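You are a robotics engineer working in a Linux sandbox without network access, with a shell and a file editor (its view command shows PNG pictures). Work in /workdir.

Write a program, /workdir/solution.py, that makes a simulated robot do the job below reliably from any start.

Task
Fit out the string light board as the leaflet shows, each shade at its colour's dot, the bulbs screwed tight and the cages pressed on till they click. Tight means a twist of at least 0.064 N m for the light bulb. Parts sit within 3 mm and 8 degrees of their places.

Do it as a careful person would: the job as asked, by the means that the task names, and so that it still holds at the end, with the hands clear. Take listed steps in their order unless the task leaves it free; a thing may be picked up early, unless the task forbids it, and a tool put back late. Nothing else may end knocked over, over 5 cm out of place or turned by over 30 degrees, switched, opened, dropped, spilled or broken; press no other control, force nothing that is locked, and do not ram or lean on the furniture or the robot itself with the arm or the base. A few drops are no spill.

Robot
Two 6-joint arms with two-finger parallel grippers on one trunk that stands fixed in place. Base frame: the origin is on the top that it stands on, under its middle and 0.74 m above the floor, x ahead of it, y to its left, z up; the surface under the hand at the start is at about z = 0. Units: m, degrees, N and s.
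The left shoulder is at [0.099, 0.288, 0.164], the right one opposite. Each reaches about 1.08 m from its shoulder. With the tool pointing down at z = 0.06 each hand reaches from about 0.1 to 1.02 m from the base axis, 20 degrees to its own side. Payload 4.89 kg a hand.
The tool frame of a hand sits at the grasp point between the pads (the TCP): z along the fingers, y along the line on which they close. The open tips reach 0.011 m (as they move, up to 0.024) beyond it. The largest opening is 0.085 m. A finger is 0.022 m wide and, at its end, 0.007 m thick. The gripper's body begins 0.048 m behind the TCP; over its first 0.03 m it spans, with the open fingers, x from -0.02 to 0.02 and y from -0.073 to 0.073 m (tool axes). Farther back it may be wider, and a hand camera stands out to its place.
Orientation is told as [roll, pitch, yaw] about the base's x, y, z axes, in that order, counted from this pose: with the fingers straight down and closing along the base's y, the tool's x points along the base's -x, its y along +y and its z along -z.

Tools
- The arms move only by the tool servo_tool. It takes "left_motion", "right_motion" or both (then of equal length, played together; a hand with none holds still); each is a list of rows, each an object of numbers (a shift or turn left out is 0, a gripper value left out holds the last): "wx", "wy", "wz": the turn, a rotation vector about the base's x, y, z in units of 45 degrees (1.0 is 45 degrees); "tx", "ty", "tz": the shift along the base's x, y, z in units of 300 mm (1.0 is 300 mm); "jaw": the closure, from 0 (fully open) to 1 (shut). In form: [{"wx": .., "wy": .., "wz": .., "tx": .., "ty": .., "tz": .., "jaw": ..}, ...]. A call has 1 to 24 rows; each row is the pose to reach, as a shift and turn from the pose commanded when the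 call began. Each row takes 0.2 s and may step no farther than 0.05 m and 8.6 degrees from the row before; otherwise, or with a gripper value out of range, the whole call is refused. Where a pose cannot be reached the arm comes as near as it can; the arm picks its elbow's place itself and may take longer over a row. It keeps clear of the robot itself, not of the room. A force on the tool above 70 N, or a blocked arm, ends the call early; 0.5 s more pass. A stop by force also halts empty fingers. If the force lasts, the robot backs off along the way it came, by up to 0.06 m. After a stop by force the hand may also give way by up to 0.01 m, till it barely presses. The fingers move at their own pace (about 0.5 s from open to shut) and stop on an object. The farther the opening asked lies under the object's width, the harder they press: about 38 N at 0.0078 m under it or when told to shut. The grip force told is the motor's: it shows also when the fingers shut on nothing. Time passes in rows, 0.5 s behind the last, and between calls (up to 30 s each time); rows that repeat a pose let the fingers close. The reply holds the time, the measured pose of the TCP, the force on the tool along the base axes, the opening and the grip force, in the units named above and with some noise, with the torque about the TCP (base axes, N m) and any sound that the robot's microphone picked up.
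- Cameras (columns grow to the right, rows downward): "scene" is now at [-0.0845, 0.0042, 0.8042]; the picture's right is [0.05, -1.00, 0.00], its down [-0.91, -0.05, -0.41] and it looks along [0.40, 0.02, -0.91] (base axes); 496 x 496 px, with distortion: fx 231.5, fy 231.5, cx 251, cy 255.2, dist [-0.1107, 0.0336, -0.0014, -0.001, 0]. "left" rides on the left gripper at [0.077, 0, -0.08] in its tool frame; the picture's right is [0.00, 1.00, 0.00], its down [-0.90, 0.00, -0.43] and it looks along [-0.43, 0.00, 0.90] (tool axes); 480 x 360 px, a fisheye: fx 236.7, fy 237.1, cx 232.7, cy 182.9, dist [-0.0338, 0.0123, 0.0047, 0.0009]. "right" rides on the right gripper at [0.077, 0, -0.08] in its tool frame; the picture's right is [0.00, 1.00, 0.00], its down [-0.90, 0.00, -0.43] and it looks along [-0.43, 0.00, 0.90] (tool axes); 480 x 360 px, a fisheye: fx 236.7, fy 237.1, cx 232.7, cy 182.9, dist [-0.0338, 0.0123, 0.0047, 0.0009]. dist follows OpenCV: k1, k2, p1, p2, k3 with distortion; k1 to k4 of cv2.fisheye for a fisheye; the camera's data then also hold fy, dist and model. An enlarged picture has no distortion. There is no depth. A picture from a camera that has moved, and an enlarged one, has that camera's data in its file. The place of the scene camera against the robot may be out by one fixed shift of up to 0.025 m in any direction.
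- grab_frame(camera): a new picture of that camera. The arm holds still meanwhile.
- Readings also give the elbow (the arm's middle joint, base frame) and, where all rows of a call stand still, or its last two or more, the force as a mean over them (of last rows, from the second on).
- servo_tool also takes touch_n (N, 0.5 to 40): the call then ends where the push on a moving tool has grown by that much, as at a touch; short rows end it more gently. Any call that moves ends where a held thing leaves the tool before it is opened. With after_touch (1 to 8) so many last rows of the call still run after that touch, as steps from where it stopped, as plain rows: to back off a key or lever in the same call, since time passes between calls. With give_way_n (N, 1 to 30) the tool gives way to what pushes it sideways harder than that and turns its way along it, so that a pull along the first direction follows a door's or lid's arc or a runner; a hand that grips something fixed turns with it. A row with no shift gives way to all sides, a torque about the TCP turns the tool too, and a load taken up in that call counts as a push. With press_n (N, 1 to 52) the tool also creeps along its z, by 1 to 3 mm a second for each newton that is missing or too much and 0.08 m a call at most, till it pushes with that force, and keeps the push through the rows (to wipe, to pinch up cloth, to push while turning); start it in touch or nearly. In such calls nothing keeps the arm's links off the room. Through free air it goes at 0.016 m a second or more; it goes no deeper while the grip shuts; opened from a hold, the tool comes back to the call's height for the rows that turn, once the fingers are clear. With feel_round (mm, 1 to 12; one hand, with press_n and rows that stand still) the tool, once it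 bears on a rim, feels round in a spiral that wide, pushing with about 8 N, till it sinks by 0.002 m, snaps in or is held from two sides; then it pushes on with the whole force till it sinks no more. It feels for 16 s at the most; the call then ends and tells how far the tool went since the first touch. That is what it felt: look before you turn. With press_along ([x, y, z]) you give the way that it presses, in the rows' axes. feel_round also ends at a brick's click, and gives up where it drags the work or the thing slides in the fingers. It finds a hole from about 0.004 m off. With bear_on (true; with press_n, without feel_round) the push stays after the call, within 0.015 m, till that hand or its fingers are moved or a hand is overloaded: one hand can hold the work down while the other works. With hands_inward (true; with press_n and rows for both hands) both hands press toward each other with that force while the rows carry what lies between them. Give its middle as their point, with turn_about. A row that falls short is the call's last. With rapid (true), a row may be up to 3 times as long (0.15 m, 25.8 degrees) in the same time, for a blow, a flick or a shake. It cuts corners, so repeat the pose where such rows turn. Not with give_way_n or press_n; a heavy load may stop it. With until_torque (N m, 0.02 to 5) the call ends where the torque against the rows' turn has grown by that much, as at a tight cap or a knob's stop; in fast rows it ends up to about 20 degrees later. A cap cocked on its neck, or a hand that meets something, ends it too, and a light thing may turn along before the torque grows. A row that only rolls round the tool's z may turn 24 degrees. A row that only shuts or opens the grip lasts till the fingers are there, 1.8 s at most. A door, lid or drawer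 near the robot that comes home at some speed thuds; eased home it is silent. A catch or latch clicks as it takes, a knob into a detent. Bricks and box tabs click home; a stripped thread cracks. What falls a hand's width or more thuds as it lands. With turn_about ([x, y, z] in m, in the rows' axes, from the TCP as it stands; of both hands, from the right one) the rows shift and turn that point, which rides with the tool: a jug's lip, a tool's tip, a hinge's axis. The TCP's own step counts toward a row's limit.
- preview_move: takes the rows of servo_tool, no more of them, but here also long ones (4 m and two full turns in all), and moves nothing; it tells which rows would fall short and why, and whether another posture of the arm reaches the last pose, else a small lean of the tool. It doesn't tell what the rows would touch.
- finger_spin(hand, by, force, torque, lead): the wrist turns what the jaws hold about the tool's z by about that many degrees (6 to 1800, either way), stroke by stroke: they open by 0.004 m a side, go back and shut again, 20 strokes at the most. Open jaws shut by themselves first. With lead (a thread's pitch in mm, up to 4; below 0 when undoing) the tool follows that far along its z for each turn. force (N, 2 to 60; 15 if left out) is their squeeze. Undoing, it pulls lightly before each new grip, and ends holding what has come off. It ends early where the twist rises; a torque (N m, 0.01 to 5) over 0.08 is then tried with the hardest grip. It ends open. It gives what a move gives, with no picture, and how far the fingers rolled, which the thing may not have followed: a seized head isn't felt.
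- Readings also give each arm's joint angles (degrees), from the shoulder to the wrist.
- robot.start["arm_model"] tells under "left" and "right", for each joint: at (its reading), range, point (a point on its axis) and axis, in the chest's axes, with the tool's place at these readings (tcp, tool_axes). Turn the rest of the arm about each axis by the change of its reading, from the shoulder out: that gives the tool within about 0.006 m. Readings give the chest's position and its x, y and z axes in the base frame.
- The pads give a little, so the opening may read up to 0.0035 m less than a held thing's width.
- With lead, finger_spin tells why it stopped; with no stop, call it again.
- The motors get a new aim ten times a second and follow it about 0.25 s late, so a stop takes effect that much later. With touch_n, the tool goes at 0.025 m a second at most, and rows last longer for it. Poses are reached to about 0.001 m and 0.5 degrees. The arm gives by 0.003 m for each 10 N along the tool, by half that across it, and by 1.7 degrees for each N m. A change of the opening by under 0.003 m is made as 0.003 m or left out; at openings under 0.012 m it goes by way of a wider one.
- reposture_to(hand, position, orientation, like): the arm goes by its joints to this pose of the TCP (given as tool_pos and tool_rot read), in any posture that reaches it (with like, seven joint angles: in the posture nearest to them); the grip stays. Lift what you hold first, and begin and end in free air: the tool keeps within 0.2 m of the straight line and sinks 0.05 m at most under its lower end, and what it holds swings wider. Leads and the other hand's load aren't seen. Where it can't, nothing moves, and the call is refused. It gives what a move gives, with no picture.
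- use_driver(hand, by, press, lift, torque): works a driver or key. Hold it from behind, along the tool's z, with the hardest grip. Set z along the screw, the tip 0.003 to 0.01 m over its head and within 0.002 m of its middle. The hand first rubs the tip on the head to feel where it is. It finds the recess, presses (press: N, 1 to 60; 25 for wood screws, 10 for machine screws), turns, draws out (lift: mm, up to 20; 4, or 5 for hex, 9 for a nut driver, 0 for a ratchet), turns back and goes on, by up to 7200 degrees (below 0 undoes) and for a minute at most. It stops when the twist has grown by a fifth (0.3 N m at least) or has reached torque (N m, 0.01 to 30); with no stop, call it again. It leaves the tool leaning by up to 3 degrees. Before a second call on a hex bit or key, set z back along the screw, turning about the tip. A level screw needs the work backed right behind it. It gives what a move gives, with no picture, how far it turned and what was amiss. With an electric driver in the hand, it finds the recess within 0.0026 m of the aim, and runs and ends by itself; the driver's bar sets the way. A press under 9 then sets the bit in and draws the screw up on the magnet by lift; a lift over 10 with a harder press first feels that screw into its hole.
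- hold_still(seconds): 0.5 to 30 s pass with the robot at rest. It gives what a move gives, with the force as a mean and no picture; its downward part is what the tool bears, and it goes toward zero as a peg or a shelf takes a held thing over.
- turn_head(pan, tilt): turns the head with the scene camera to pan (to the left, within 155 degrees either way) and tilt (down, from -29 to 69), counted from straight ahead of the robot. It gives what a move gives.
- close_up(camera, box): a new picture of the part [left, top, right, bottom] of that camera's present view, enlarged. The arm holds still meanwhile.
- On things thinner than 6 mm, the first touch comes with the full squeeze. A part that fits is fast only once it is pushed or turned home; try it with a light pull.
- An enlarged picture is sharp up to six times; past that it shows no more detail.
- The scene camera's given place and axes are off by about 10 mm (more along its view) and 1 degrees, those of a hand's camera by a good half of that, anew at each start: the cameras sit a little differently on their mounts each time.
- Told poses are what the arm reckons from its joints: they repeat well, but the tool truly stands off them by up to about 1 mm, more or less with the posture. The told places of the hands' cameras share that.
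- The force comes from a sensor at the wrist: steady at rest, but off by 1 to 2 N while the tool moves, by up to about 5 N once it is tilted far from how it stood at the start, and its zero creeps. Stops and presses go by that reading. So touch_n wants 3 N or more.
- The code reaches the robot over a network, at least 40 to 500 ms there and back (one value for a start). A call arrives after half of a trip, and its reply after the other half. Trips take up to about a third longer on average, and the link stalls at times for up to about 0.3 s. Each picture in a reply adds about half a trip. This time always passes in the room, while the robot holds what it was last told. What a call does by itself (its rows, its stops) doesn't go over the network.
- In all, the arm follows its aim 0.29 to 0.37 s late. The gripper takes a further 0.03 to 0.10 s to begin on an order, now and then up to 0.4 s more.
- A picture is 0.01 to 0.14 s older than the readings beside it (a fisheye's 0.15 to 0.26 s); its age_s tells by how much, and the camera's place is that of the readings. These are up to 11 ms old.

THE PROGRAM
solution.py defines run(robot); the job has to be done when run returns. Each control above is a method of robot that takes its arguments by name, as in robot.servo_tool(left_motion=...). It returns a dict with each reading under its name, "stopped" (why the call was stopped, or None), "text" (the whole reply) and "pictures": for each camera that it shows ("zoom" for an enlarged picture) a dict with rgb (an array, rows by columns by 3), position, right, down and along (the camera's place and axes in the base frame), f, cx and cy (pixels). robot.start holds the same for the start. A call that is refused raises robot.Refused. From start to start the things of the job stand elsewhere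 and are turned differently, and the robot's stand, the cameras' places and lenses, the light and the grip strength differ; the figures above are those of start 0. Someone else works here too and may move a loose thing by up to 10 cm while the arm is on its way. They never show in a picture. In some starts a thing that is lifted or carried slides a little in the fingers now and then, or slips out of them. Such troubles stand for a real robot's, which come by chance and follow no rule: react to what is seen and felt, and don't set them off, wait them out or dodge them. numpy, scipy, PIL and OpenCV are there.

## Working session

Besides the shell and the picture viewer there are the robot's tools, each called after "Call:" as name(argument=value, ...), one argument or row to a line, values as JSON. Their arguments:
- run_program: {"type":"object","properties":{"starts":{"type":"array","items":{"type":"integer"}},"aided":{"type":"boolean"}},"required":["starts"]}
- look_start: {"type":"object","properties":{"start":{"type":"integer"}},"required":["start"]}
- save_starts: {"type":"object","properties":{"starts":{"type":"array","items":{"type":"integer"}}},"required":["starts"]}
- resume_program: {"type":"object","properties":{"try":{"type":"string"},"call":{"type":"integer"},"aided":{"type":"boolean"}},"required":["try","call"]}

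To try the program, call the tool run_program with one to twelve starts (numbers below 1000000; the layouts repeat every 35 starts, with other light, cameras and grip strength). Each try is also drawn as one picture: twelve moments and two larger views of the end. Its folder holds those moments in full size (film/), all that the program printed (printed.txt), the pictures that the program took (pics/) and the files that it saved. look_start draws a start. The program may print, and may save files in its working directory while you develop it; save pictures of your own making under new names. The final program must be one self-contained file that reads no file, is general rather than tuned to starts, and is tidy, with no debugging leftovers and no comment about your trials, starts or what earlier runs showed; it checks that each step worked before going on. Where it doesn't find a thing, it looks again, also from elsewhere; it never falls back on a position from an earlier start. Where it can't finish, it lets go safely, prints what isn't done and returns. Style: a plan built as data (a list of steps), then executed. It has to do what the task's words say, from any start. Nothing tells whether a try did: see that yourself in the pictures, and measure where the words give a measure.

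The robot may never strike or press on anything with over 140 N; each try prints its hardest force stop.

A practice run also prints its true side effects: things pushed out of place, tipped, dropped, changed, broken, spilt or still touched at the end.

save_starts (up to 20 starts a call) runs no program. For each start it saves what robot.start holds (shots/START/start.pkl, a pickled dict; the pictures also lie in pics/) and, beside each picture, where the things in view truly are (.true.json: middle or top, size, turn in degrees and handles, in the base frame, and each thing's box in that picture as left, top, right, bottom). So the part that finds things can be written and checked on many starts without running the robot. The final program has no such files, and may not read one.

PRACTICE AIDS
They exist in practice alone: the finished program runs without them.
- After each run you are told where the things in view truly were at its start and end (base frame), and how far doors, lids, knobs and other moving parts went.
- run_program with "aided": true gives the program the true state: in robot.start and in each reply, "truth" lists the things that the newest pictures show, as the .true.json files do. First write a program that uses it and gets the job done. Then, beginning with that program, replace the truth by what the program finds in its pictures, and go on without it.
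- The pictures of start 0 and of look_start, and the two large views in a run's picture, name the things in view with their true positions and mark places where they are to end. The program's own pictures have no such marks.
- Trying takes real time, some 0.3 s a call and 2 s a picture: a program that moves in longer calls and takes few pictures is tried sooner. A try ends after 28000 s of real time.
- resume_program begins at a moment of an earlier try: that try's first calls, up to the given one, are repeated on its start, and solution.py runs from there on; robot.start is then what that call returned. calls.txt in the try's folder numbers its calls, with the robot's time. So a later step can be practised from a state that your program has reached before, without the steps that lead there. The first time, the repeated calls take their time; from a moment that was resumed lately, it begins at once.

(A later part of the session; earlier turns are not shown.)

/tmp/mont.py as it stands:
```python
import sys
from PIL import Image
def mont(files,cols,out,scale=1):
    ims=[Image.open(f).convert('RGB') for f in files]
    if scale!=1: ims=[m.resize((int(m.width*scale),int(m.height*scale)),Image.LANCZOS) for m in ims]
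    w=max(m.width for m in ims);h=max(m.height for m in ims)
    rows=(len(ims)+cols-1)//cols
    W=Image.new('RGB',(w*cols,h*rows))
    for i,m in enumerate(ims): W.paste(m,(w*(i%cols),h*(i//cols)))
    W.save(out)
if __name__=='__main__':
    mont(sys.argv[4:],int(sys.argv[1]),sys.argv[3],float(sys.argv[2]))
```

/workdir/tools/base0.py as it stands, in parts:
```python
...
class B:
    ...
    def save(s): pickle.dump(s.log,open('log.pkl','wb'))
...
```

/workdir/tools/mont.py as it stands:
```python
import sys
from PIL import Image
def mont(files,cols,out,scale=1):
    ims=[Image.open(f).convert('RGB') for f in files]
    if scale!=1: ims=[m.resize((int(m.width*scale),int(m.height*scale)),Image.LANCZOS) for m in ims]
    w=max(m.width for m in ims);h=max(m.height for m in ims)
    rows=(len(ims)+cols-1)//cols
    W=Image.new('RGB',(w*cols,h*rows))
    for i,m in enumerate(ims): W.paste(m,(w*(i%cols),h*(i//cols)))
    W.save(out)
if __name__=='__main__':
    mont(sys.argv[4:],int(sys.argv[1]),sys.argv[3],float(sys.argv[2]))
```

Call:
run_program(
  starts=[0,2,14,6],
  aided=true,
)

```text
start 0: the program ran to its end; ended at 100 s after 83 calls; force stops 0; side effects: none; picture: runs/006_start0/film.png
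truly, at the start (base frame, m): light board middle [0.338, 0.057, 0.031], turned -91.0 degrees; sealing ring middle [0.199, 0.174, 0.004], turned -112.0 degrees; red shade middle [0.198, -0.208, 0.009], turned -7.0 degrees; sealing ring middle [0.103, 0.125, 0.004], turned 17.0 degrees; yellow shade middle [0.142, 0.256, 0.009], turned 106.0 degrees; sealing ring middle [0.233, 0.102, 0.004], turned -74.0 degrees; green shade middle [0.203, 0.369, 0.009], turned 36.0 degrees; sealing ring middle [0.103, 0.061, 0.004], turned -142.0 degrees; blue shade middle [0.218, -0.053, 0.009], turned 46.0 degrees; sealing ring middle [0.14, -0.003, 0.004], turned -78.0 degrees; pink shade middle [0.292, 0.47, 0.009], turned -51.0 degrees; light bulb middle [0.441, 0.149, 0.044], turned -92.0 degrees; bulb cage middle [0.315, 0.335, 0.038], turned -90.0 degrees; light bulb middle [0.439, 0.091, 0.044], turned -92.0 degrees; bulb cage middle [0.457, 0.383, 0.025], turned 37.0 degrees; light bulb middle [0.437, 0.033, 0.044], turned -92.0 degrees
truly, at the end (base frame, m): light board middle [0.338, 0.057, 0.031], turned -91.0 degrees; sealing ring middle [0.199, 0.174, 0.004], turned -112.0 degrees; red shade middle [0.198, -0.208, 0.009], turned -7.0 degrees; sealing ring middle [0.103, 0.125, 0.004], turned 17.0 degrees; yellow shade middle [0.142, 0.256, 0.009], turned 106.0 degrees; sealing ring middle [0.233, 0.102, 0.004], turned -74.0 degrees; green shade middle [0.203, 0.369, 0.009], turned 36.0 degrees; sealing ring middle [0.103, 0.061, 0.004], turned -142.0 degrees; blue shade middle [0.218, -0.053, 0.009], turned 46.0 degrees; sealing ring middle [0.14, -0.003, 0.004], turned -78.0 degrees; pink shade middle [0.292, 0.47, 0.009], turned -51.0 degrees; light bulb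 middle [0.441, 0.149, 0.044], turned -92.0 degrees; bulb cage middle [0.315, 0.335, 0.038], turned -90.0 degrees; light bulb middle [0.439, 0.091, 0.044], turned -92.0 degrees; bulb cage middle [0.457, 0.383, 0.025], turned 37.0 degrees; light bulb middle [0.437, 0.033, 0.044], turned -92.0 degrees
...................................................................................................................................................................................................................................................................................................................................................................................................................................................................................................................................................................................................................................................................................................................................................................................................................................................................................................................................................................................................................................................................................................................................................................................................................................................................................................................................................................................................................................................................................................................................................................................................................................................................................................................................................................................................................................................................................................................................................................................................................................................................................................................................................................................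................................................................................................................................................................................................................................................................................................................................................................................................................

start 2: the program ran to its end; ended at 120 s after 83 calls; force stops 0; side effects: none; picture: runs/006_start2/film.png
truly, at the start (base frame, m): light board middle [0.37, -0.07, 0.031], turned -90.0 degrees; sealing ring middle [0.103, -0.017, 0.004], turned -71.0 degrees; red shade middle [0.23, -0.425, 0.009], turned 158.0 degrees; sealing ring middle [0.194, -0.031, 0.004], turned -128.0 degrees; yellow shade middle [0.207, 0.159, 0.009], turned 95.0 degrees; sealing ring middle [0.27, -0.033, 0.004], turned 141.0 degrees; green shade middle [0.254, 0.236, 0.009], turned -87.0 degrees; sealing ring middle [0.274, -0.13, 0.004], turned 16.0 degrees; blue shade middle [0.24, -0.275, 0.009], turned -110.0 degrees; sealing ring middle [0.182, -0.118, 0.004], turned -82.0 degrees; pink shade middle [0.128, 0.266, 0.009], turned -111.0 degrees; light bulb middle [0.469, 0.101, 0.019], turned 158.0 degrees; bulb cage middle [0.365, 0.235, 0.038], turned -90.0 degrees; light bulb middle [0.468, -0.029, 0.044], turned -89.0 degrees; bulb cage middle [0.343, 0.301, 0.025], turned 176.0 degrees; light bulb middle [0.469, -0.087, 0.044], turned -89.0 degrees
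truly, at the end (base frame, m): light board middle [0.37, -0.07, 0.031], turned -90.0 degrees; sealing ring middle [0.103, -0.017, 0.004], turned -71.0 degrees; red shade middle [0.23, -0.425, 0.009], turned 158.0 degrees; sealing ring middle [0.194, -0.031, 0.004], turned -128.0 degrees; yellow shade middle [0.207, 0.159, 0.009], turned 95.0 degrees; sealing ring middle [0.27, -0.033, 0.004], turned 141.0 degrees; green shade middle [0.254, 0.236, 0.009], turned -87.0 degrees; sealing ring middle [0.274, -0.13, 0.004], turned 16.0 degrees; blue shade middle [0.24, -0.275, 0.009], turned -110.0 degrees; sealing ring middle [0.182, -0.118, 0.004], turned -82.0 degrees; pink shade middle [0.128, 0.266, 0.009], turned -111.0 degrees; light bulb middle [0.469, 0.101, 0.019], turned 158.0 degrees; bulb cage middle [0.365, 0.235, 0.038], turned -90.0 degrees; light bulb middle [0.468, -0.029, 0.044], turned -89.0 degrees; bulb cage middle [0.343, 0.301, 0.025], turned 176.0 degrees; light bulb middle [0.469, -0.087, 0.044], turned -89.0 degrees
..............................................................................................................................................................................................................................................................................................................................................................................................................................................................................................................................................................................................................................................................................................................................................................................................................................................................................................................................................................................................................................................................................................................................................................................................................................................................................................................................................................................................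.....................................................................................................................................................................................................................................................................................................................................................................................................................................................................................................................................................................................................................................................................................................................................................................................................................................................................................................................................................................................................................................................................................................................................................................................................

start 14: the program ran to its end; ended at 107 s after 83 calls; force stops 0; side effects: none; picture: runs/006_start14/film.png
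truly, at the start (base frame, m): light board middle [0.32, -0.12, 0.031], turned -90.0 degrees; sealing ring middle [0.22, -0.014, 0.004], turned 140.0 degrees; red shade middle [0.314, -0.566, 0.009], turned -80.0 degrees; sealing ring middle [0.07, -0.142, 0.004], turned -61.0 degrees; yellow shade middle [0.198, 0.079, 0.009], turned 5.0 degrees; sealing ring middle [0.137, -0.17, 0.004], turned -91.0 degrees; green shade middle [0.171, 0.179, 0.009], turned -78.0 degrees; sealing ring middle [0.203, -0.102, 0.004], turned -118.0 degrees; blue shade middle [0.197, -0.321, 0.009], turned -80.0 degrees; sealing ring middle [0.078, -0.224, 0.004], turned 147.0 degrees; pink shade middle [0.068, 0.253, 0.009], turned 47.0 degrees; light bulb middle [0.43, 0.016, 0.044], turned -96.0 degrees; bulb cage middle [0.285, 0.178, 0.025], turned -8.0 degrees; light bulb middle [0.424, -0.042, 0.044], turned -96.0 degrees; bulb cage middle [0.425, 0.298, 0.025], turned -138.0 degrees; light bulb middle [0.418, -0.1, 0.044], turned -96.0 degrees
truly, at the end (base frame, m): light board middle [0.32, -0.12, 0.031], turned -90.0 degrees; sealing ring middle [0.22, -0.014, 0.004], turned 140.0 degrees; red shade middle [0.314, -0.566, 0.009], turned -80.0 degrees; sealing ring middle [0.07, -0.142, 0.004], turned -61.0 degrees; yellow shade middle [0.198, 0.079, 0.009], turned 5.0 degrees; sealing ring middle [0.137, -0.17, 0.004], turned -91.0 degrees; green shade middle [0.171, 0.179, 0.009], turned -78.0 degrees; sealing ring middle [0.203, -0.102, 0.004], turned -118.0 degrees; blue shade middle [0.197, -0.321, 0.009], turned -80.0 degrees; sealing ring middle [0.078, -0.224, 0.004], turned 147.0 degrees; pink shade middle [0.068, 0.253, 0.009], turned 47.0 degrees; light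 bulb middle [0.43, 0.016, 0.044], turned -96.0 degrees; bulb cage middle [0.285, 0.178, 0.025], turned -8.0 degrees; light bulb middle [0.424, -0.042, 0.044], turned -96.0 degrees; bulb cage middle [0.425, 0.298, 0.025], turned -138.0 degrees; light bulb middle [0.418, -0.1, 0.044], turned -96.0 degrees
..............................................................................................................................................................................................................................................................................................................................................................................................................................................................................................................................................................................................................................................................................................................................................................................................................................................................................................................................................................................................................................................................................................................................................................................................................................................................................................................................................................................................................................................................................................................................................................................................................................................................................................................................................................................................................................................................................................................................................................................................................................................................................................................................................................................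.....................................................................................................................................................................................................................................................................................................................................................................................................................

start 6: the program ran to its end; ended at 95 s after 83 calls; force stops 0; side effects: none; picture: runs/006_start6/film.png
truly, at the start (base frame, m): light board middle [0.37, 0.03, 0.031], turned -90.0 degrees; sealing ring middle [0.144, 0.12, 0.004], turned 145.0 degrees; red shade middle [0.241, -0.289, 0.009], turned 27.0 degrees; sealing ring middle [0.253, 0.069, 0.004], turned 103.0 degrees; yellow shade middle [0.148, 0.213, 0.009], turned 153.0 degrees; sealing ring middle [0.164, -0.001, 0.004], turned -88.0 degrees; green shade middle [0.228, 0.328, 0.009], turned -85.0 degrees; sealing ring middle [0.229, -0.032, 0.004], turned -43.0 degrees; blue shade middle [0.262, -0.146, 0.009], turned 140.0 degrees; sealing ring middle [0.141, -0.131, 0.004], turned 32.0 degrees; pink shade middle [0.223, 0.454, 0.009], turned 150.0 degrees; light bulb middle [0.454, 0.2, 0.019], turned -114.0 degrees; bulb cage middle [0.372, 0.33, 0.025], turned -93.0 degrees; light bulb middle [0.427, 0.077, 0.028], turned 100.0 degrees; bulb cage middle [0.358, 0.471, 0.025], turned -118.0 degrees; light bulb middle [0.482, 0.019, 0.044], turned -91.0 degrees
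truly, at the end (base frame, m): light board middle [0.37, 0.03, 0.031], turned -90.0 degrees; sealing ring middle [0.144, 0.12, 0.004], turned 145.0 degrees; red shade middle [0.241, -0.289, 0.009], turned 27.0 degrees; sealing ring middle [0.253, 0.069, 0.004], turned 103.0 degrees; yellow shade middle [0.148, 0.213, 0.009], turned 153.0 degrees; sealing ring middle [0.164, -0.001, 0.004], turned -88.0 degrees; green shade middle [0.228, 0.328, 0.009], turned -85.0 degrees; sealing ring middle [0.229, -0.032, 0.004], turned -43.0 degrees; blue shade middle [0.262, -0.146, 0.009], turned 140.0 degrees; sealing ring middle [0.141, -0.131, 0.004], turned 32.0 degrees; pink shade middle [0.223, 0.454, 0.009], turned 150.0 degrees; light bulb middle [0.454, 0.2, 0.019], turned -114.0 degrees; bulb cage middle [0.372, 0.33, 0.025], turned -93.0 degrees; light bulb middle [0.427, 0.077, 0.028], turned 100.0 degrees; bulb cage middle [0.358, 0.471, 0.025], turned -118.0 degrees; light bulb middle [0.482, 0.019, 0.044], turned -91.0 degrees
....................................................................................................................................................................................................................................................................................................................................................................................................................................................................................................................................................................................................................................................................................................................................................................................................................................................................................................................................................................................................................................................................................................................................................................................................................................................................................................................................................................................................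...............................................................................................................................................................................................................................................................................................................................................................................................................................................................................................................................................................................................................................................................................................................................................................................................................................................................................................................................................................................................................................................................................................................................................................................................
```

```bash
cd /workdir; ls -ld --full-time runs/*/printed.txt | tail -4; d=$(ls -d runs/*|tail -1); cat $d/printed.txt | cut -c1-200;  python3 tools/mont.py 4 1 /tmp/m.png $(for d in $(ls -d runs/*|tail -4); do ls $d/pics/*png | tail -n +4 | head -4; done)
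```

```text
-rw-r--r-- 1 agent agent 7320 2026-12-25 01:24:15.247026631 +0000 runs/006_start0/printed.txt
-rw-r--r-- 1 agent agent 7292 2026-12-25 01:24:23.995026951 +0000 runs/006_start14/printed.txt
-rw-r--r-- 1 agent agent 7317 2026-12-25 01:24:28.267027107 +0000 runs/006_start2/printed.txt
-rw-r--r-- 1 agent agent 7262 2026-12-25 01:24:14.475026603 +0000 runs/006_start6/printed.txt
move left [0.6296 0.4932 0.36  ] -> [0.6297, 0.493, 0.3597] [0.0, -0.1, 0.0] F [-1.2, -0.4, -0.1] T [0.06, -0.17, -0.01] w 0.0853 0.0 stop None [] t 0.8
move left [0.5  0.33 0.36] -> [0.4995, 0.3298, 0.3601] [0.1, -0.1, 0.0] F [0.5, 0.1, 0.3] T [-0.02, 0.07, 0.0] w 0.0853 0.1 stop None [] t 2.7
move right [ 0.5412 -0.1484  0.36  ] -> [0.5412, -0.1482, 0.3607] [0.1, 0.0, -0.4] F [-0.1, 0.3, -0.5] T [-0.04, -0.02, -0.02] w 0.0853 0.0 stop None [] t 3.5
move right [ 0.5  -0.33  0.36] -> [0.5, -0.3304, 0.3599] [0.3, -0.1, -0.4] F [-0.2, 0.5, 0.5] T [-0.08, -0.04, -0.01] w 0.0853 0.0 stop None [] t 5.2
move left [0.35 0.2  0.3 ] -> [0.3497, 0.1997, 0.3] [0.2, -0.1, 0.0] F [-0.4, 0.7, -0.1] T [-0.08, -0.04, 0.0] w 0.0853 0.0 stop None [] t 7.2
move left [0.3  0.05 0.15] -> [0.2999, 0.0497, 0.1505] [0.1, 0.0, 0.0] F [-0.5, 0.3, 0.0] T [-0.02, -0.07, 0.01] w 0.0853 0.1 stop None [] t 9.1
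move left [0.3  0.05 0.15] -> [0.3003, 0.0498, 0.1501] [0.0, 0.0, 60.1] F [-0.5, -0.1, 0.5] T [0.02, -0.06, 0.0] w 0.0853 0.2 stop None [] t 12.6
move left [0.3  0.05 0.15] -> [0.3004, 0.0497, 0.15] [-0.1, -0.1, -60.3] F [-0.5, 0.2, 0.4] T [-0.03, -0.07, 0.01] w 0.0853 0.1 stop None [] t 17.4
move left [0.3  0.05 0.15] -> [0.3003, 0.0496, 0.1497] [-0.2, -0.1, -120.3] F [-0.2, -0.2, 0.6] T [0.03, -0.04, 0.01] w 0.0853 0.0 stop None [] t 20.9
move left [0.3  0.05 0.15] -> [0.3003, 0.0495, 0.1495] [-0.2, -0.2, 179.8] F [-0.6, -0.1, 0.1] T [0.02, -0.07, 0.0] w 0.0853 0.0 stop None [] t 24.6
move left [0.3  0.05 0.15] -> [0.3004, 0.0496, 0.1498] [0.1, -0.2, -59.8] F [-0.3, 0.3, 0.3] T [-0.03, -0.03, 0.01] w 0.0853 0.0 stop None [] t 29.6
move left [0.37 0.15 0.15] -> [0.37, 0.1497, 0.1499] [-0.1, -0.1, 0.0] F [-0.5, -0.8, 0.4] T [0.12, -0.09, 0.01] w 0.0853 0.0 stop None [] t 33.1
move left [ 0.37 -0.05  0.15] -> [0.3699, -0.0508, 0.15] [0.2, -0.2, -0.2] F [0.0, 0.2, 0.1] T [-0.03, 0.03, 0.01] w 0.0853 0.0 stop None [] t 36.0
move left [0.37 0.05 0.25] -> [0.3694, 0.05, 0.25] [-0.3, -0.2, -0.1] F [-0.5, -0.1, 0.0] T [0.03, -0.07, 0.0] w 0.0853 0.2 stop None [] t 38.6
move left [0.33 0.05 0.13] -> [0.3302, 0.0499, 0.1305] [0.1, -25.0, 0.1] F [1.4, 0.2, 0.8] T [0.0, 0.23, -0.01] w 0.0853 0.0 stop None [] t 41.3
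move left [0.37 0.05 0.13] -> [0.3698, 0.0502, 0.1306] [25.1, 0.0, 0.1] F [-0.2, -1.7, 0.0] T [0.21, -0.05, -0.04] w 0.0853 0.0 stop None [] t 44.2
move left [0.35 0.2  0.3 ] -> [0.3499, 0.2002, 0.3003] [-0.2, -0.1, 0.1] F [-0.6, 0.3, 0.1] T [-0.04, -0.08, -0.01] w 0.0853 0.1 stop None [] t 47.4
move left [0.5  0.33 0.36] -> [0.5, 0.3303, 0.3598] [-0.1, 0.1, 0.1] F [-0.8, -0.4, -0.1] T [0.06, -0.11, 0.0] w 0.0853 0.1 stop None [] t 50.4
move right [ 0.35 -0.2   0.3 ] -> [0.3496, -0.1996, 0.2999] [-0.1, -0.1, -0.4] F [-0.3, 0.1, 0.1] T [0.01, -0.04, -0.01] w 0.0853 0.1 stop None [] t 52.0
move right [0.3  0.05 0.15] -> [0.2998, 0.0497, 0.1497] [-0.3, 0.3, 0.1] F [-0.3, -0.2, -0.4] T [0.03, -0.05, -0.02] w 0.0853 0.1 stop None [] t 54.3
move right [0.3  0.05 0.15] -> [0.3002, 0.0497, 0.1498] [-0.2, -0.1, -60.1] F [-0.7, 0.3, 0.2] T [-0.04, -0.11, -0.02] w 0.0853 0.0 stop None [] t 57.7
move right [0.3  0.05 0.15] -> [0.3004, 0.05, 0.1495] [0.0, -0.2, 60.0] F [-0.4, 0.3, 0.3] T [-0.05, -0.08, -0.02] w 0.0853 0.1 stop None [] t 62.6
move right [0.3  0.05 0.15] -> [0.3003, 0.0499, 0.1499] [0.0, 0.1, 120.0] F [0.0, 0.2, 0.0] T [-0.02, -0.03, 0.0] w 0.0853 0.1 stop None [] t 66.0
move right [0.3  0.05 0.15] -> [0.3003, 0.05, 0.1497] [-0.1, 0.1, -179.9] F [-0.4, 0.5, -0.2] T [-0.06, -0.06, -0.01] w 0.0853 0.0 stop None [] t 69.5
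move right [0.3  0.05 0.15] -> [0.2998, 0.0496, 0.1502] [-0.1, 0.2, 60.1] F [-0.2, 0.2, 0.1] T [-0.02, -0.03, -0.02] w 0.0853 0.0 stop None [] t 74.6
move right [0.37 0.15 0.15] -> [0.3703, 0.1495, 0.1504] [-0.2, 0.2, -0.1] F [-0.5, 0.0, 0.1] T [0.0, -0.09, 0.0] w 0.0853 0.0 stop None [] t 78.0
move right [ 0.37 -0.05  0.15] -> [0.3699, -0.05, 0.1495] [0.3, 0.1, 0.1] F [-0.5, 0.6, -0.2] T [-0.08, -0.06, -0.01] w 0.0853 0.1 stop None [] t 80.9
move right [0.37 0.05 0.25] -> [0.3696, 0.05, 0.2502] [-0.2, 0.1, 0.1] F [-0.5, -0.2, -0.1] T [0.03, -0.08, -0.02] w 0.0853 0.1 stop None [] t 83.6
move right [0.33 0.05 0.13] -> [0.3302, 0.0495, 0.1304] [-0.1, -24.9, -0.1] F [1.8, 0.6, -1.5] T [-0.08, 0.13, -0.05] w 0.0853 0.1 stop None [] t 86.2
move right [0.37 0.05 0.13] -> [0.37, 0.0494, 0.1304] [-24.8, 0.0, 0.0] F [-0.1, -1.2, 0.0] T [0.16, -0.01, 0.0] w 0.0853 0.1 stop None [] t 89.1
move right [ 0.35 -0.2   0.3 ] -> [0.3498, -0.1995, 0.2997] [0.3, -0.3, 0.2] F [-0.3, 0.4, -0.6] T [-0.07, -0.05, -0.02] w 0.0853 0.1 stop None [] t 92.4
move right [ 0.5  -0.33  0.36] -> [0.5006, -0.3299, 0.3602] [0.2, -0.1, 0.2] F [-0.6, 0.5, -0.1] T [-0.07, -0.1, -0.01] w 0.0853 0.0 stop None [] t 95.2
........................................................................................................................................................................................................
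```

View /tmp/m.png

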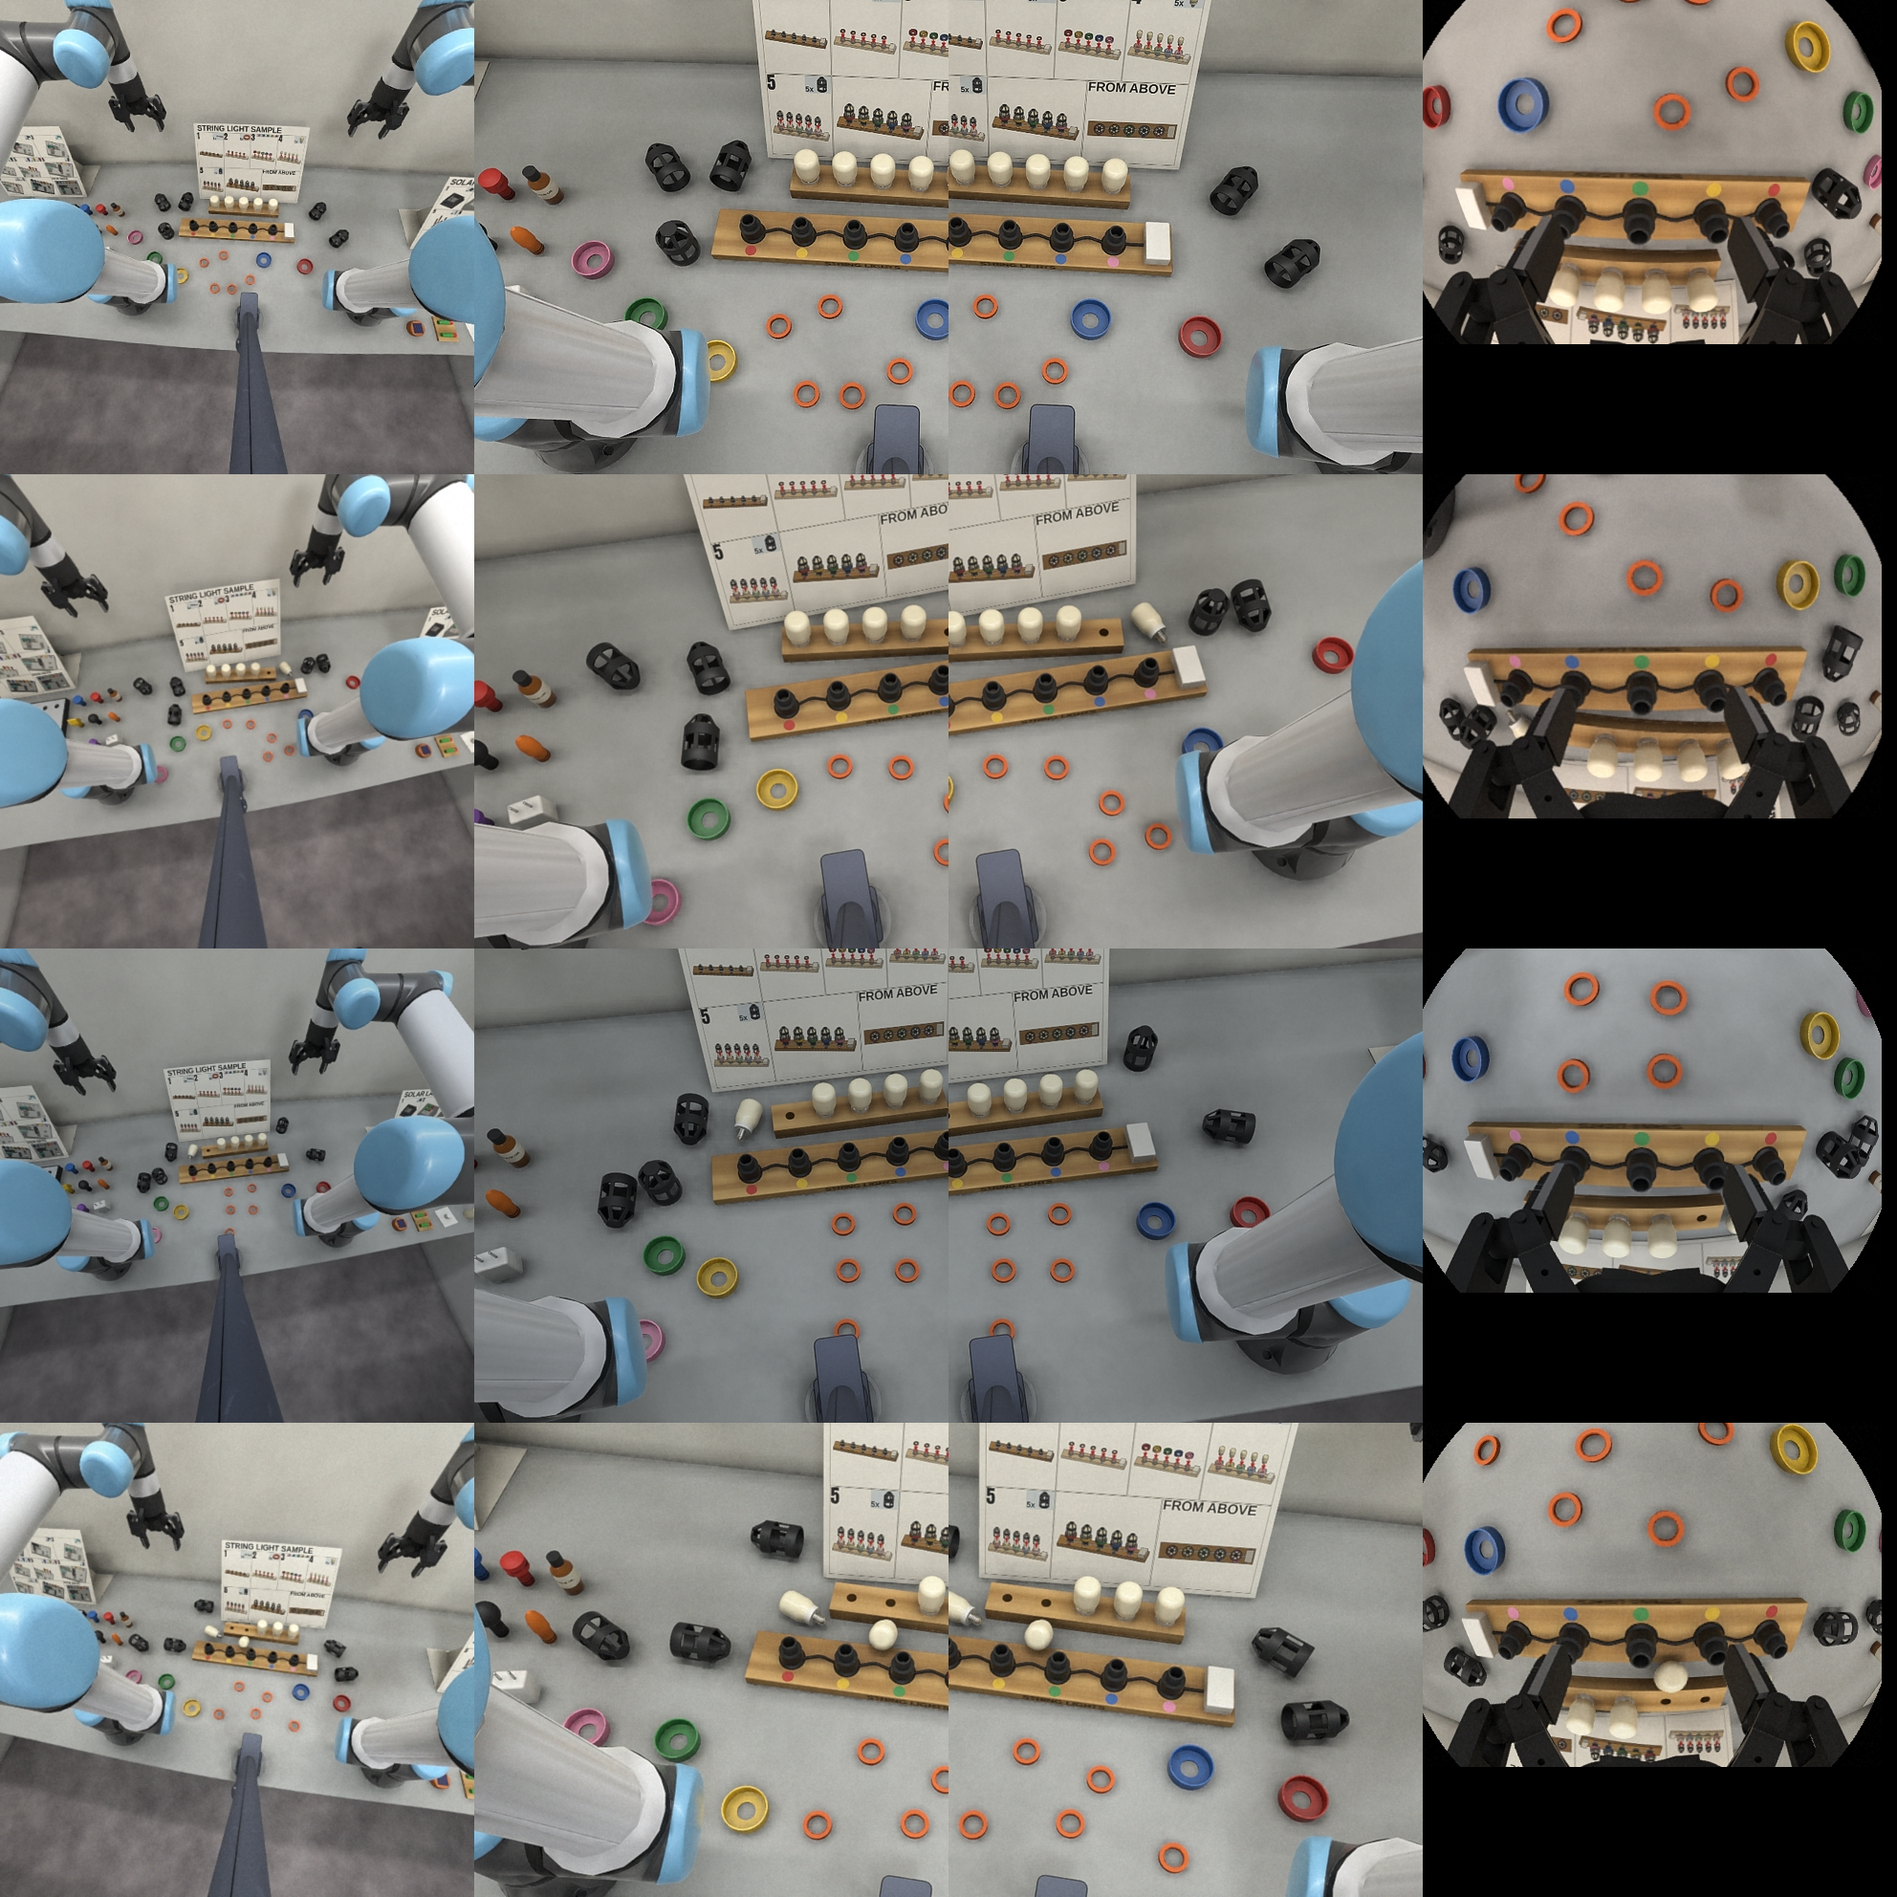

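```bash
cd /workdir; mkdir -p dev; cat > dev/cal0.py <<'E'
import pickle,sys,numpy as np,cv2
from scipy.spatial.transform import Rotation as Rot
from scipy.optimize import least_squares
from scipy.ndimage import map_coordinates, gaussian_filter
np.set_printoptions(precision=4,suppress=True,linewidth=150)
def proj(c,P,d=np.zeros(6)):
    A=np.array([c['right'],c['down'],c['along']]); 
    v=(P-c['position'])@A.T
    v=(v-d[:3])@Rot.from_rotvec(d[3:]).as_matrix()
    r=np.hypot(v[...,0],v[...,1])
    if c.get('model')=='fisheye':
        th=np.arctan2(r,v[...,2]);k=c['dist'];s=th*(1+k[0]*th**2+k[1]*th**4+k[2]*th**6+k[3]*th**8)/np.maximum(r,1e-9)
    else: s=1/v[...,2]
    return np.stack([c['cx']+c['f']*s*v[...,0],c['cy']+c.get('fy',c['f'])*s*v[...,1]],-1)
if __name__=='__main__':
  for s in (0,2,14,6):
    L=pickle.load(open(f'runs/006_start{s}/log.pkl','rb'))
    bd=[t for t in L[0][1]['truth'] if t['name']=='light board'][0]
    def dots(q):
        a=q[2]; u=np.array([np.cos(a),np.sin(a),0]); n=np.array([-u[1],u[0],0])
        return np.array([q[0],q[1],q[3]])+np.outer(np.arange(-2,3)*q[4],u)
    for h in('left','right'):
        V=[r['pictures'][h] for t,r in L if t=='grab' and h in r['pictures']]
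        q0=np.array([bd['centre'][0]-0.03,bd['centre'][1]+0.02,np.radians(bd['yaw']),0.016,0.075])
        hue=[0,25,68,110,165]
        obs=[]
        for i,c in enumerate(V):
            hsv=cv2.cvtColor(cv2.GaussianBlur(c['rgb'],(0,0),0.7),cv2.COLOR_RGB2HSV).astype(int)
            U=proj(c,dots(q0))
            for j in (0,2,3,4):
                dh=np.abs((hsv[...,0]-hue[j]+90)%180-90)
                m=(dh<(7 if j==0 else 18 if j<4 else 10))&(hsv[...,1]>60)&(hsv[...,2]>70)
                n,lab,st,ce=cv2.connectedComponentsWithStats(m.astype(np.uint8))
                best=[k for k in range(1,n) if st[k,4]>25 and np.linalg.norm(ce[k]-U[j])<22 and st[k,4]>0.6*st[k,2]*st[k,3]]
                if best: obs.append((i,j,ce[max(best,key=lambda k:st[k,4])]))
        def res(x):
            D=dots(x[6:]); return np.concatenate([proj(V[i],D[j],x[:6])-u for i,j,u in obs])
        x=least_squares(res,np.r_[np.zeros(6),q0],loss='soft_l1',f_scale=0.5,x_scale=0.01).x
        # edge refinement
        ang=np.arange(24)*np.pi/12; circ=np.stack([np.cos(ang),np.sin(ang),0*ang],1)
        x=np.r_[x,0.008]
        for it in range(3):
            E=[]
            for i,c in enumerate(V):
                im=gaussian_filter(c['rgb'].astype(float),(0.6,0.6,0))
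                for j,D in enumerate(dots(x[6:])):
                    u=proj(c,D+circ*x[11],x[:6]); t=np.roll(u,-1,0)-np.roll(u,1,0); n=np.stack([t[:,1],-t[:,0]],1); n/=np.linalg.norm(n,axis=1)[:,None]
                    if (u<3).any() or (u>[476,356]).any(): continue
                    o=np.arange(-3,3.01,0.25); pts=u[:,None]+o[None,:,None]*n[:,None]
                    pr=np.stack([map_coordinates(im[...,k],[pts[...,1],pts[...,0]],order=1) for k in range(3)],-1)
                    g=np.linalg.norm(pr[:,4:]-pr[:,:-4],axis=-1); oo=o[2:-2]
                    w=np.maximum(g-0.6*g.max(1,keepdims=True),0); e=(w*oo).sum(1)/w.sum(1)
                    ok=(g.max(1)>8)&(pr.min(1).max(-1)>60)
                    if ok.sum()>14: E.append((i,j,circ[ok],(u+e[:,None]*n)[ok],n[ok]))
            def res2(x):
                D=dots(x[6:]); return np.concatenate([((proj(V[i],D[j]+cc*x[11],x[:6])-u)*n).sum(1) for i,j,cc,u,n in E])
            R=least_squares(res2,x,loss='soft_l1',f_scale=0.3,x_scale=0.01); x=R.x
        print(s,h,len(E),'d mm',x[:3]*1e3,'deg',np.degrees(x[3:6]),'board',x[6:8]-bd['centre'][:2],np.degrees(x[8]).round(2),x[9:],'mad',np.median(abs(R.fun)).round(2))
        if s==0:
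          for i in range(len(V)):
            Ei=[e for e in E if e[0]==i]
            f=lambda t:np.concatenate([((proj(V[i],dots(x[6:])[j]+cc*x[11]+[t[0],t[1],0],x[:6])-u)*n).sum(1) for _,j,cc,u,n in Ei])
            if Ei: r=least_squares(f,[0,0],x_scale=0.01,loss='soft_l1',f_scale=0.3); print('    ',i,len(Ei),r.x*1e3,np.median(abs(r.fun)).round(2))
E
python3 dev/cal0.py
```

```text
0 left 57 d mm [-0.5922  2.9116  8.7197] deg [ 0.1685  0.2419 -0.3426] board [-0.029   0.0155] -91.2 [0.0206 0.078  0.0086] mad 0.25
     0 5 [ 0.0333 -0.1023] 0.23
     1 5 [-0.0254  0.0957] 0.31
     2 5 [-0.0082  0.0855] 0.24
     3 3 [ 0.0298 -0.011 ] 0.22
     4 5 [ 0.055  -0.0561] 0.21
     5 5 [-0.1876  0.0042] 0.21
     6 5 [-0.1868  0.2426] 0.23
     7 5 [0.0123 0.0875] 0.23
     8 5 [-0.0288 -0.105 ] 0.25
     9 5 [ 0.0851 -0.0183] 0.2
     10 4 [ 0.0812 -0.0804] 0.18
     11 5 [ 0.0556 -0.3617] 0.26
0 right 58 d mm [-3.3312 -0.4438  2.3172] deg [ 0.2111  0.2955 -0.7252] board [-0.0298  0.0139] -91.24 [0.0207 0.078  0.0085] mad 0.32
     0 5 [0.0562 0.0546] 0.29
     1 5 [-0.1375 -0.2316] 0.3
     2 5 [-0.1136 -0.2794] 0.33
     3 3 [0.1869 0.1778] 0.33
     4 5 [ 0.145  -0.0438] 0.35
     5 5 [-0.1313  0.0487] 0.37
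     6 5 [ 0.0549 -0.0072] 0.27
     7 5 [-0.3393  0.0861] 0.27
     8 5 [0.2622 0.0164] 0.35
     9 5 [0.1551 0.1157] 0.28
     10 5 [-0.0242  0.1133] 0.21
     11 5 [ 0.2042 -0.3705] 0.35
2 left 57 d mm [-2.0953  1.9927 -3.0806] deg [ 0.5042 -0.0524 -0.6788] board [-0.0296  0.0132] -90.0 [0.0206 0.078  0.0086] mad 0.23
2 right 57 d mm [ 1.5552 -0.8641 12.733 ] deg [-0.1551 -0.1325  0.1952] board [-0.0282  0.0127] -90.0 [0.0212 0.078  0.0085] mad 0.29
14 left 57 d mm [-1.688   1.4451 -3.1236] deg [-0.2046 -0.1293  0.4501] board [-0.0291  0.0141] -90.05 [0.0201 0.078  0.0085] mad 0.23
14 right 58 d mm [  4.8713   2.008  -10.5627] deg [-0.5809 -0.251   0.1861] board [-0.03    0.0151] -90.02 [0.0208 0.078  0.0086] mad 0.24
6 left 57 d mm [-0.4298 -2.0681  0.4897] deg [-0.1379 -0.1163  0.3611] board [-0.0288  0.014 ] -89.96 [0.0205 0.078  0.0086] mad 0.24
6 right 58 d mm [ 2.8879 -1.3556 -0.8567] deg [-0.3448  0.1323 -0.4563] board [-0.0293  0.0155] -90.08 [0.0207 0.078  0.0086] mad 0.27
```

```bash
cd /workdir; cat > dev/prof.py <<'E'
import sys; sys.path.insert(0,'dev')
from cal0 import *
from PIL import Image,ImageDraw
def section(c,d,O,ax,rr,zz,k=8):
    ax=np.array(ax,float); O=np.array(O,float)
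    side=np.cross(ax,O-c['position']); side/=np.linalg.norm(side)
    r=np.arange(-rr*k,rr*k)/k; z=np.arange(zz[1]*k,zz[0]*k,-1)/k
    P=O+r[None,:,None]*side*1e-3+z[:,None,None]*ax*1e-3
    u=proj(c,P,d).astype(np.float32)
    im=cv2.remap((255*(c['rgb']/255.)**0.6).astype(np.uint8),u[...,0],u[...,1],cv2.INTER_CUBIC)
    im=Image.fromarray(im); D=ImageDraw.Draw(im)
    for v in range(-rr,rr+1,5): D.line([((v+rr)*k,0),((v+rr)*k,im.height)],fill=(0,255,255) if v%10==0 else (0,120,120)); D.text(((v+rr)*k+2,0),str(v),fill=(255,0,0))
    for v in range(zz[0],zz[1]+1,5): D.line([(0,(zz[1]-v)*k),(im.width,(zz[1]-v)*k)],fill=(0,255,255) if v%10==0 else (0,120,120)); D.text((0,(zz[1]-v)*k),str(v),fill=(255,0,0))
    return im
def cat(ims,out):
    W=Image.new('RGB',(sum(m.width for m in ims),max(m.height for m in ims))); x=0
    for m in ims: W.paste(m,(x,0)); x+=m.width
    W.save(out)
if __name__=='__main__':
    L=pickle.load(open('runs/005_start0/log.pkl','rb'))
    Z=[r['pictures']['zoom'] for t,r in L if t=='zoom']
    d=np.r_[np.array([-3.3312,-0.4438,2.3172])*1e-3,np.radians([0.2111,0.2955,-0.7252])]
    a=np.radians(-91.24); u=np.array([np.cos(a),np.sin(a),0]); n=np.array([-u[1],u[0],0])
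    dot=np.array([0.338-0.0298,0.057+0.0139,0])+0.078*u
    S=dot+0.029*n
    im=(255*(Z[0]['rgb']/255.)**0.6).astype(np.uint8)
    g=np.arange(-40*8,40*8)/8e3
    out=[]
    for z in (0.0205,0.061):
        P=S+g[:,None,None]*n-g[None,:,None]*u+[0,0,z]
        uu=proj(Z[0],P,d).astype(np.float32); m=Image.fromarray(cv2.remap(im,uu[...,0],uu[...,1],cv2.INTER_CUBIC)); D=ImageDraw.Draw(m)
        for v in range(0,80,5): D.line([(v*8,0),(v*8,640)],fill=(0,150,150)); D.line([(0,v*8),(640,v*8)],fill=(0,150,150)); D.text((v*8,0),str(v-40),fill=(255,0,0)); D.text((0,v*8),str(v-40),fill=(255,0,0))
        out.append(m)
    cat(out,'/tmp/a.png')
    cat([section(Z[5],d,S,[0,0,1],25,(10,70),12),section(Z[3],d,S,[0,0,1],25,(10,70),12),section(Z[4],d,[0.4365,0.0325,0],[0,0,1],25,(10,90),12)],'/tmp/m.png')
E
python3 dev/prof.py
```

```text
(no output)
```

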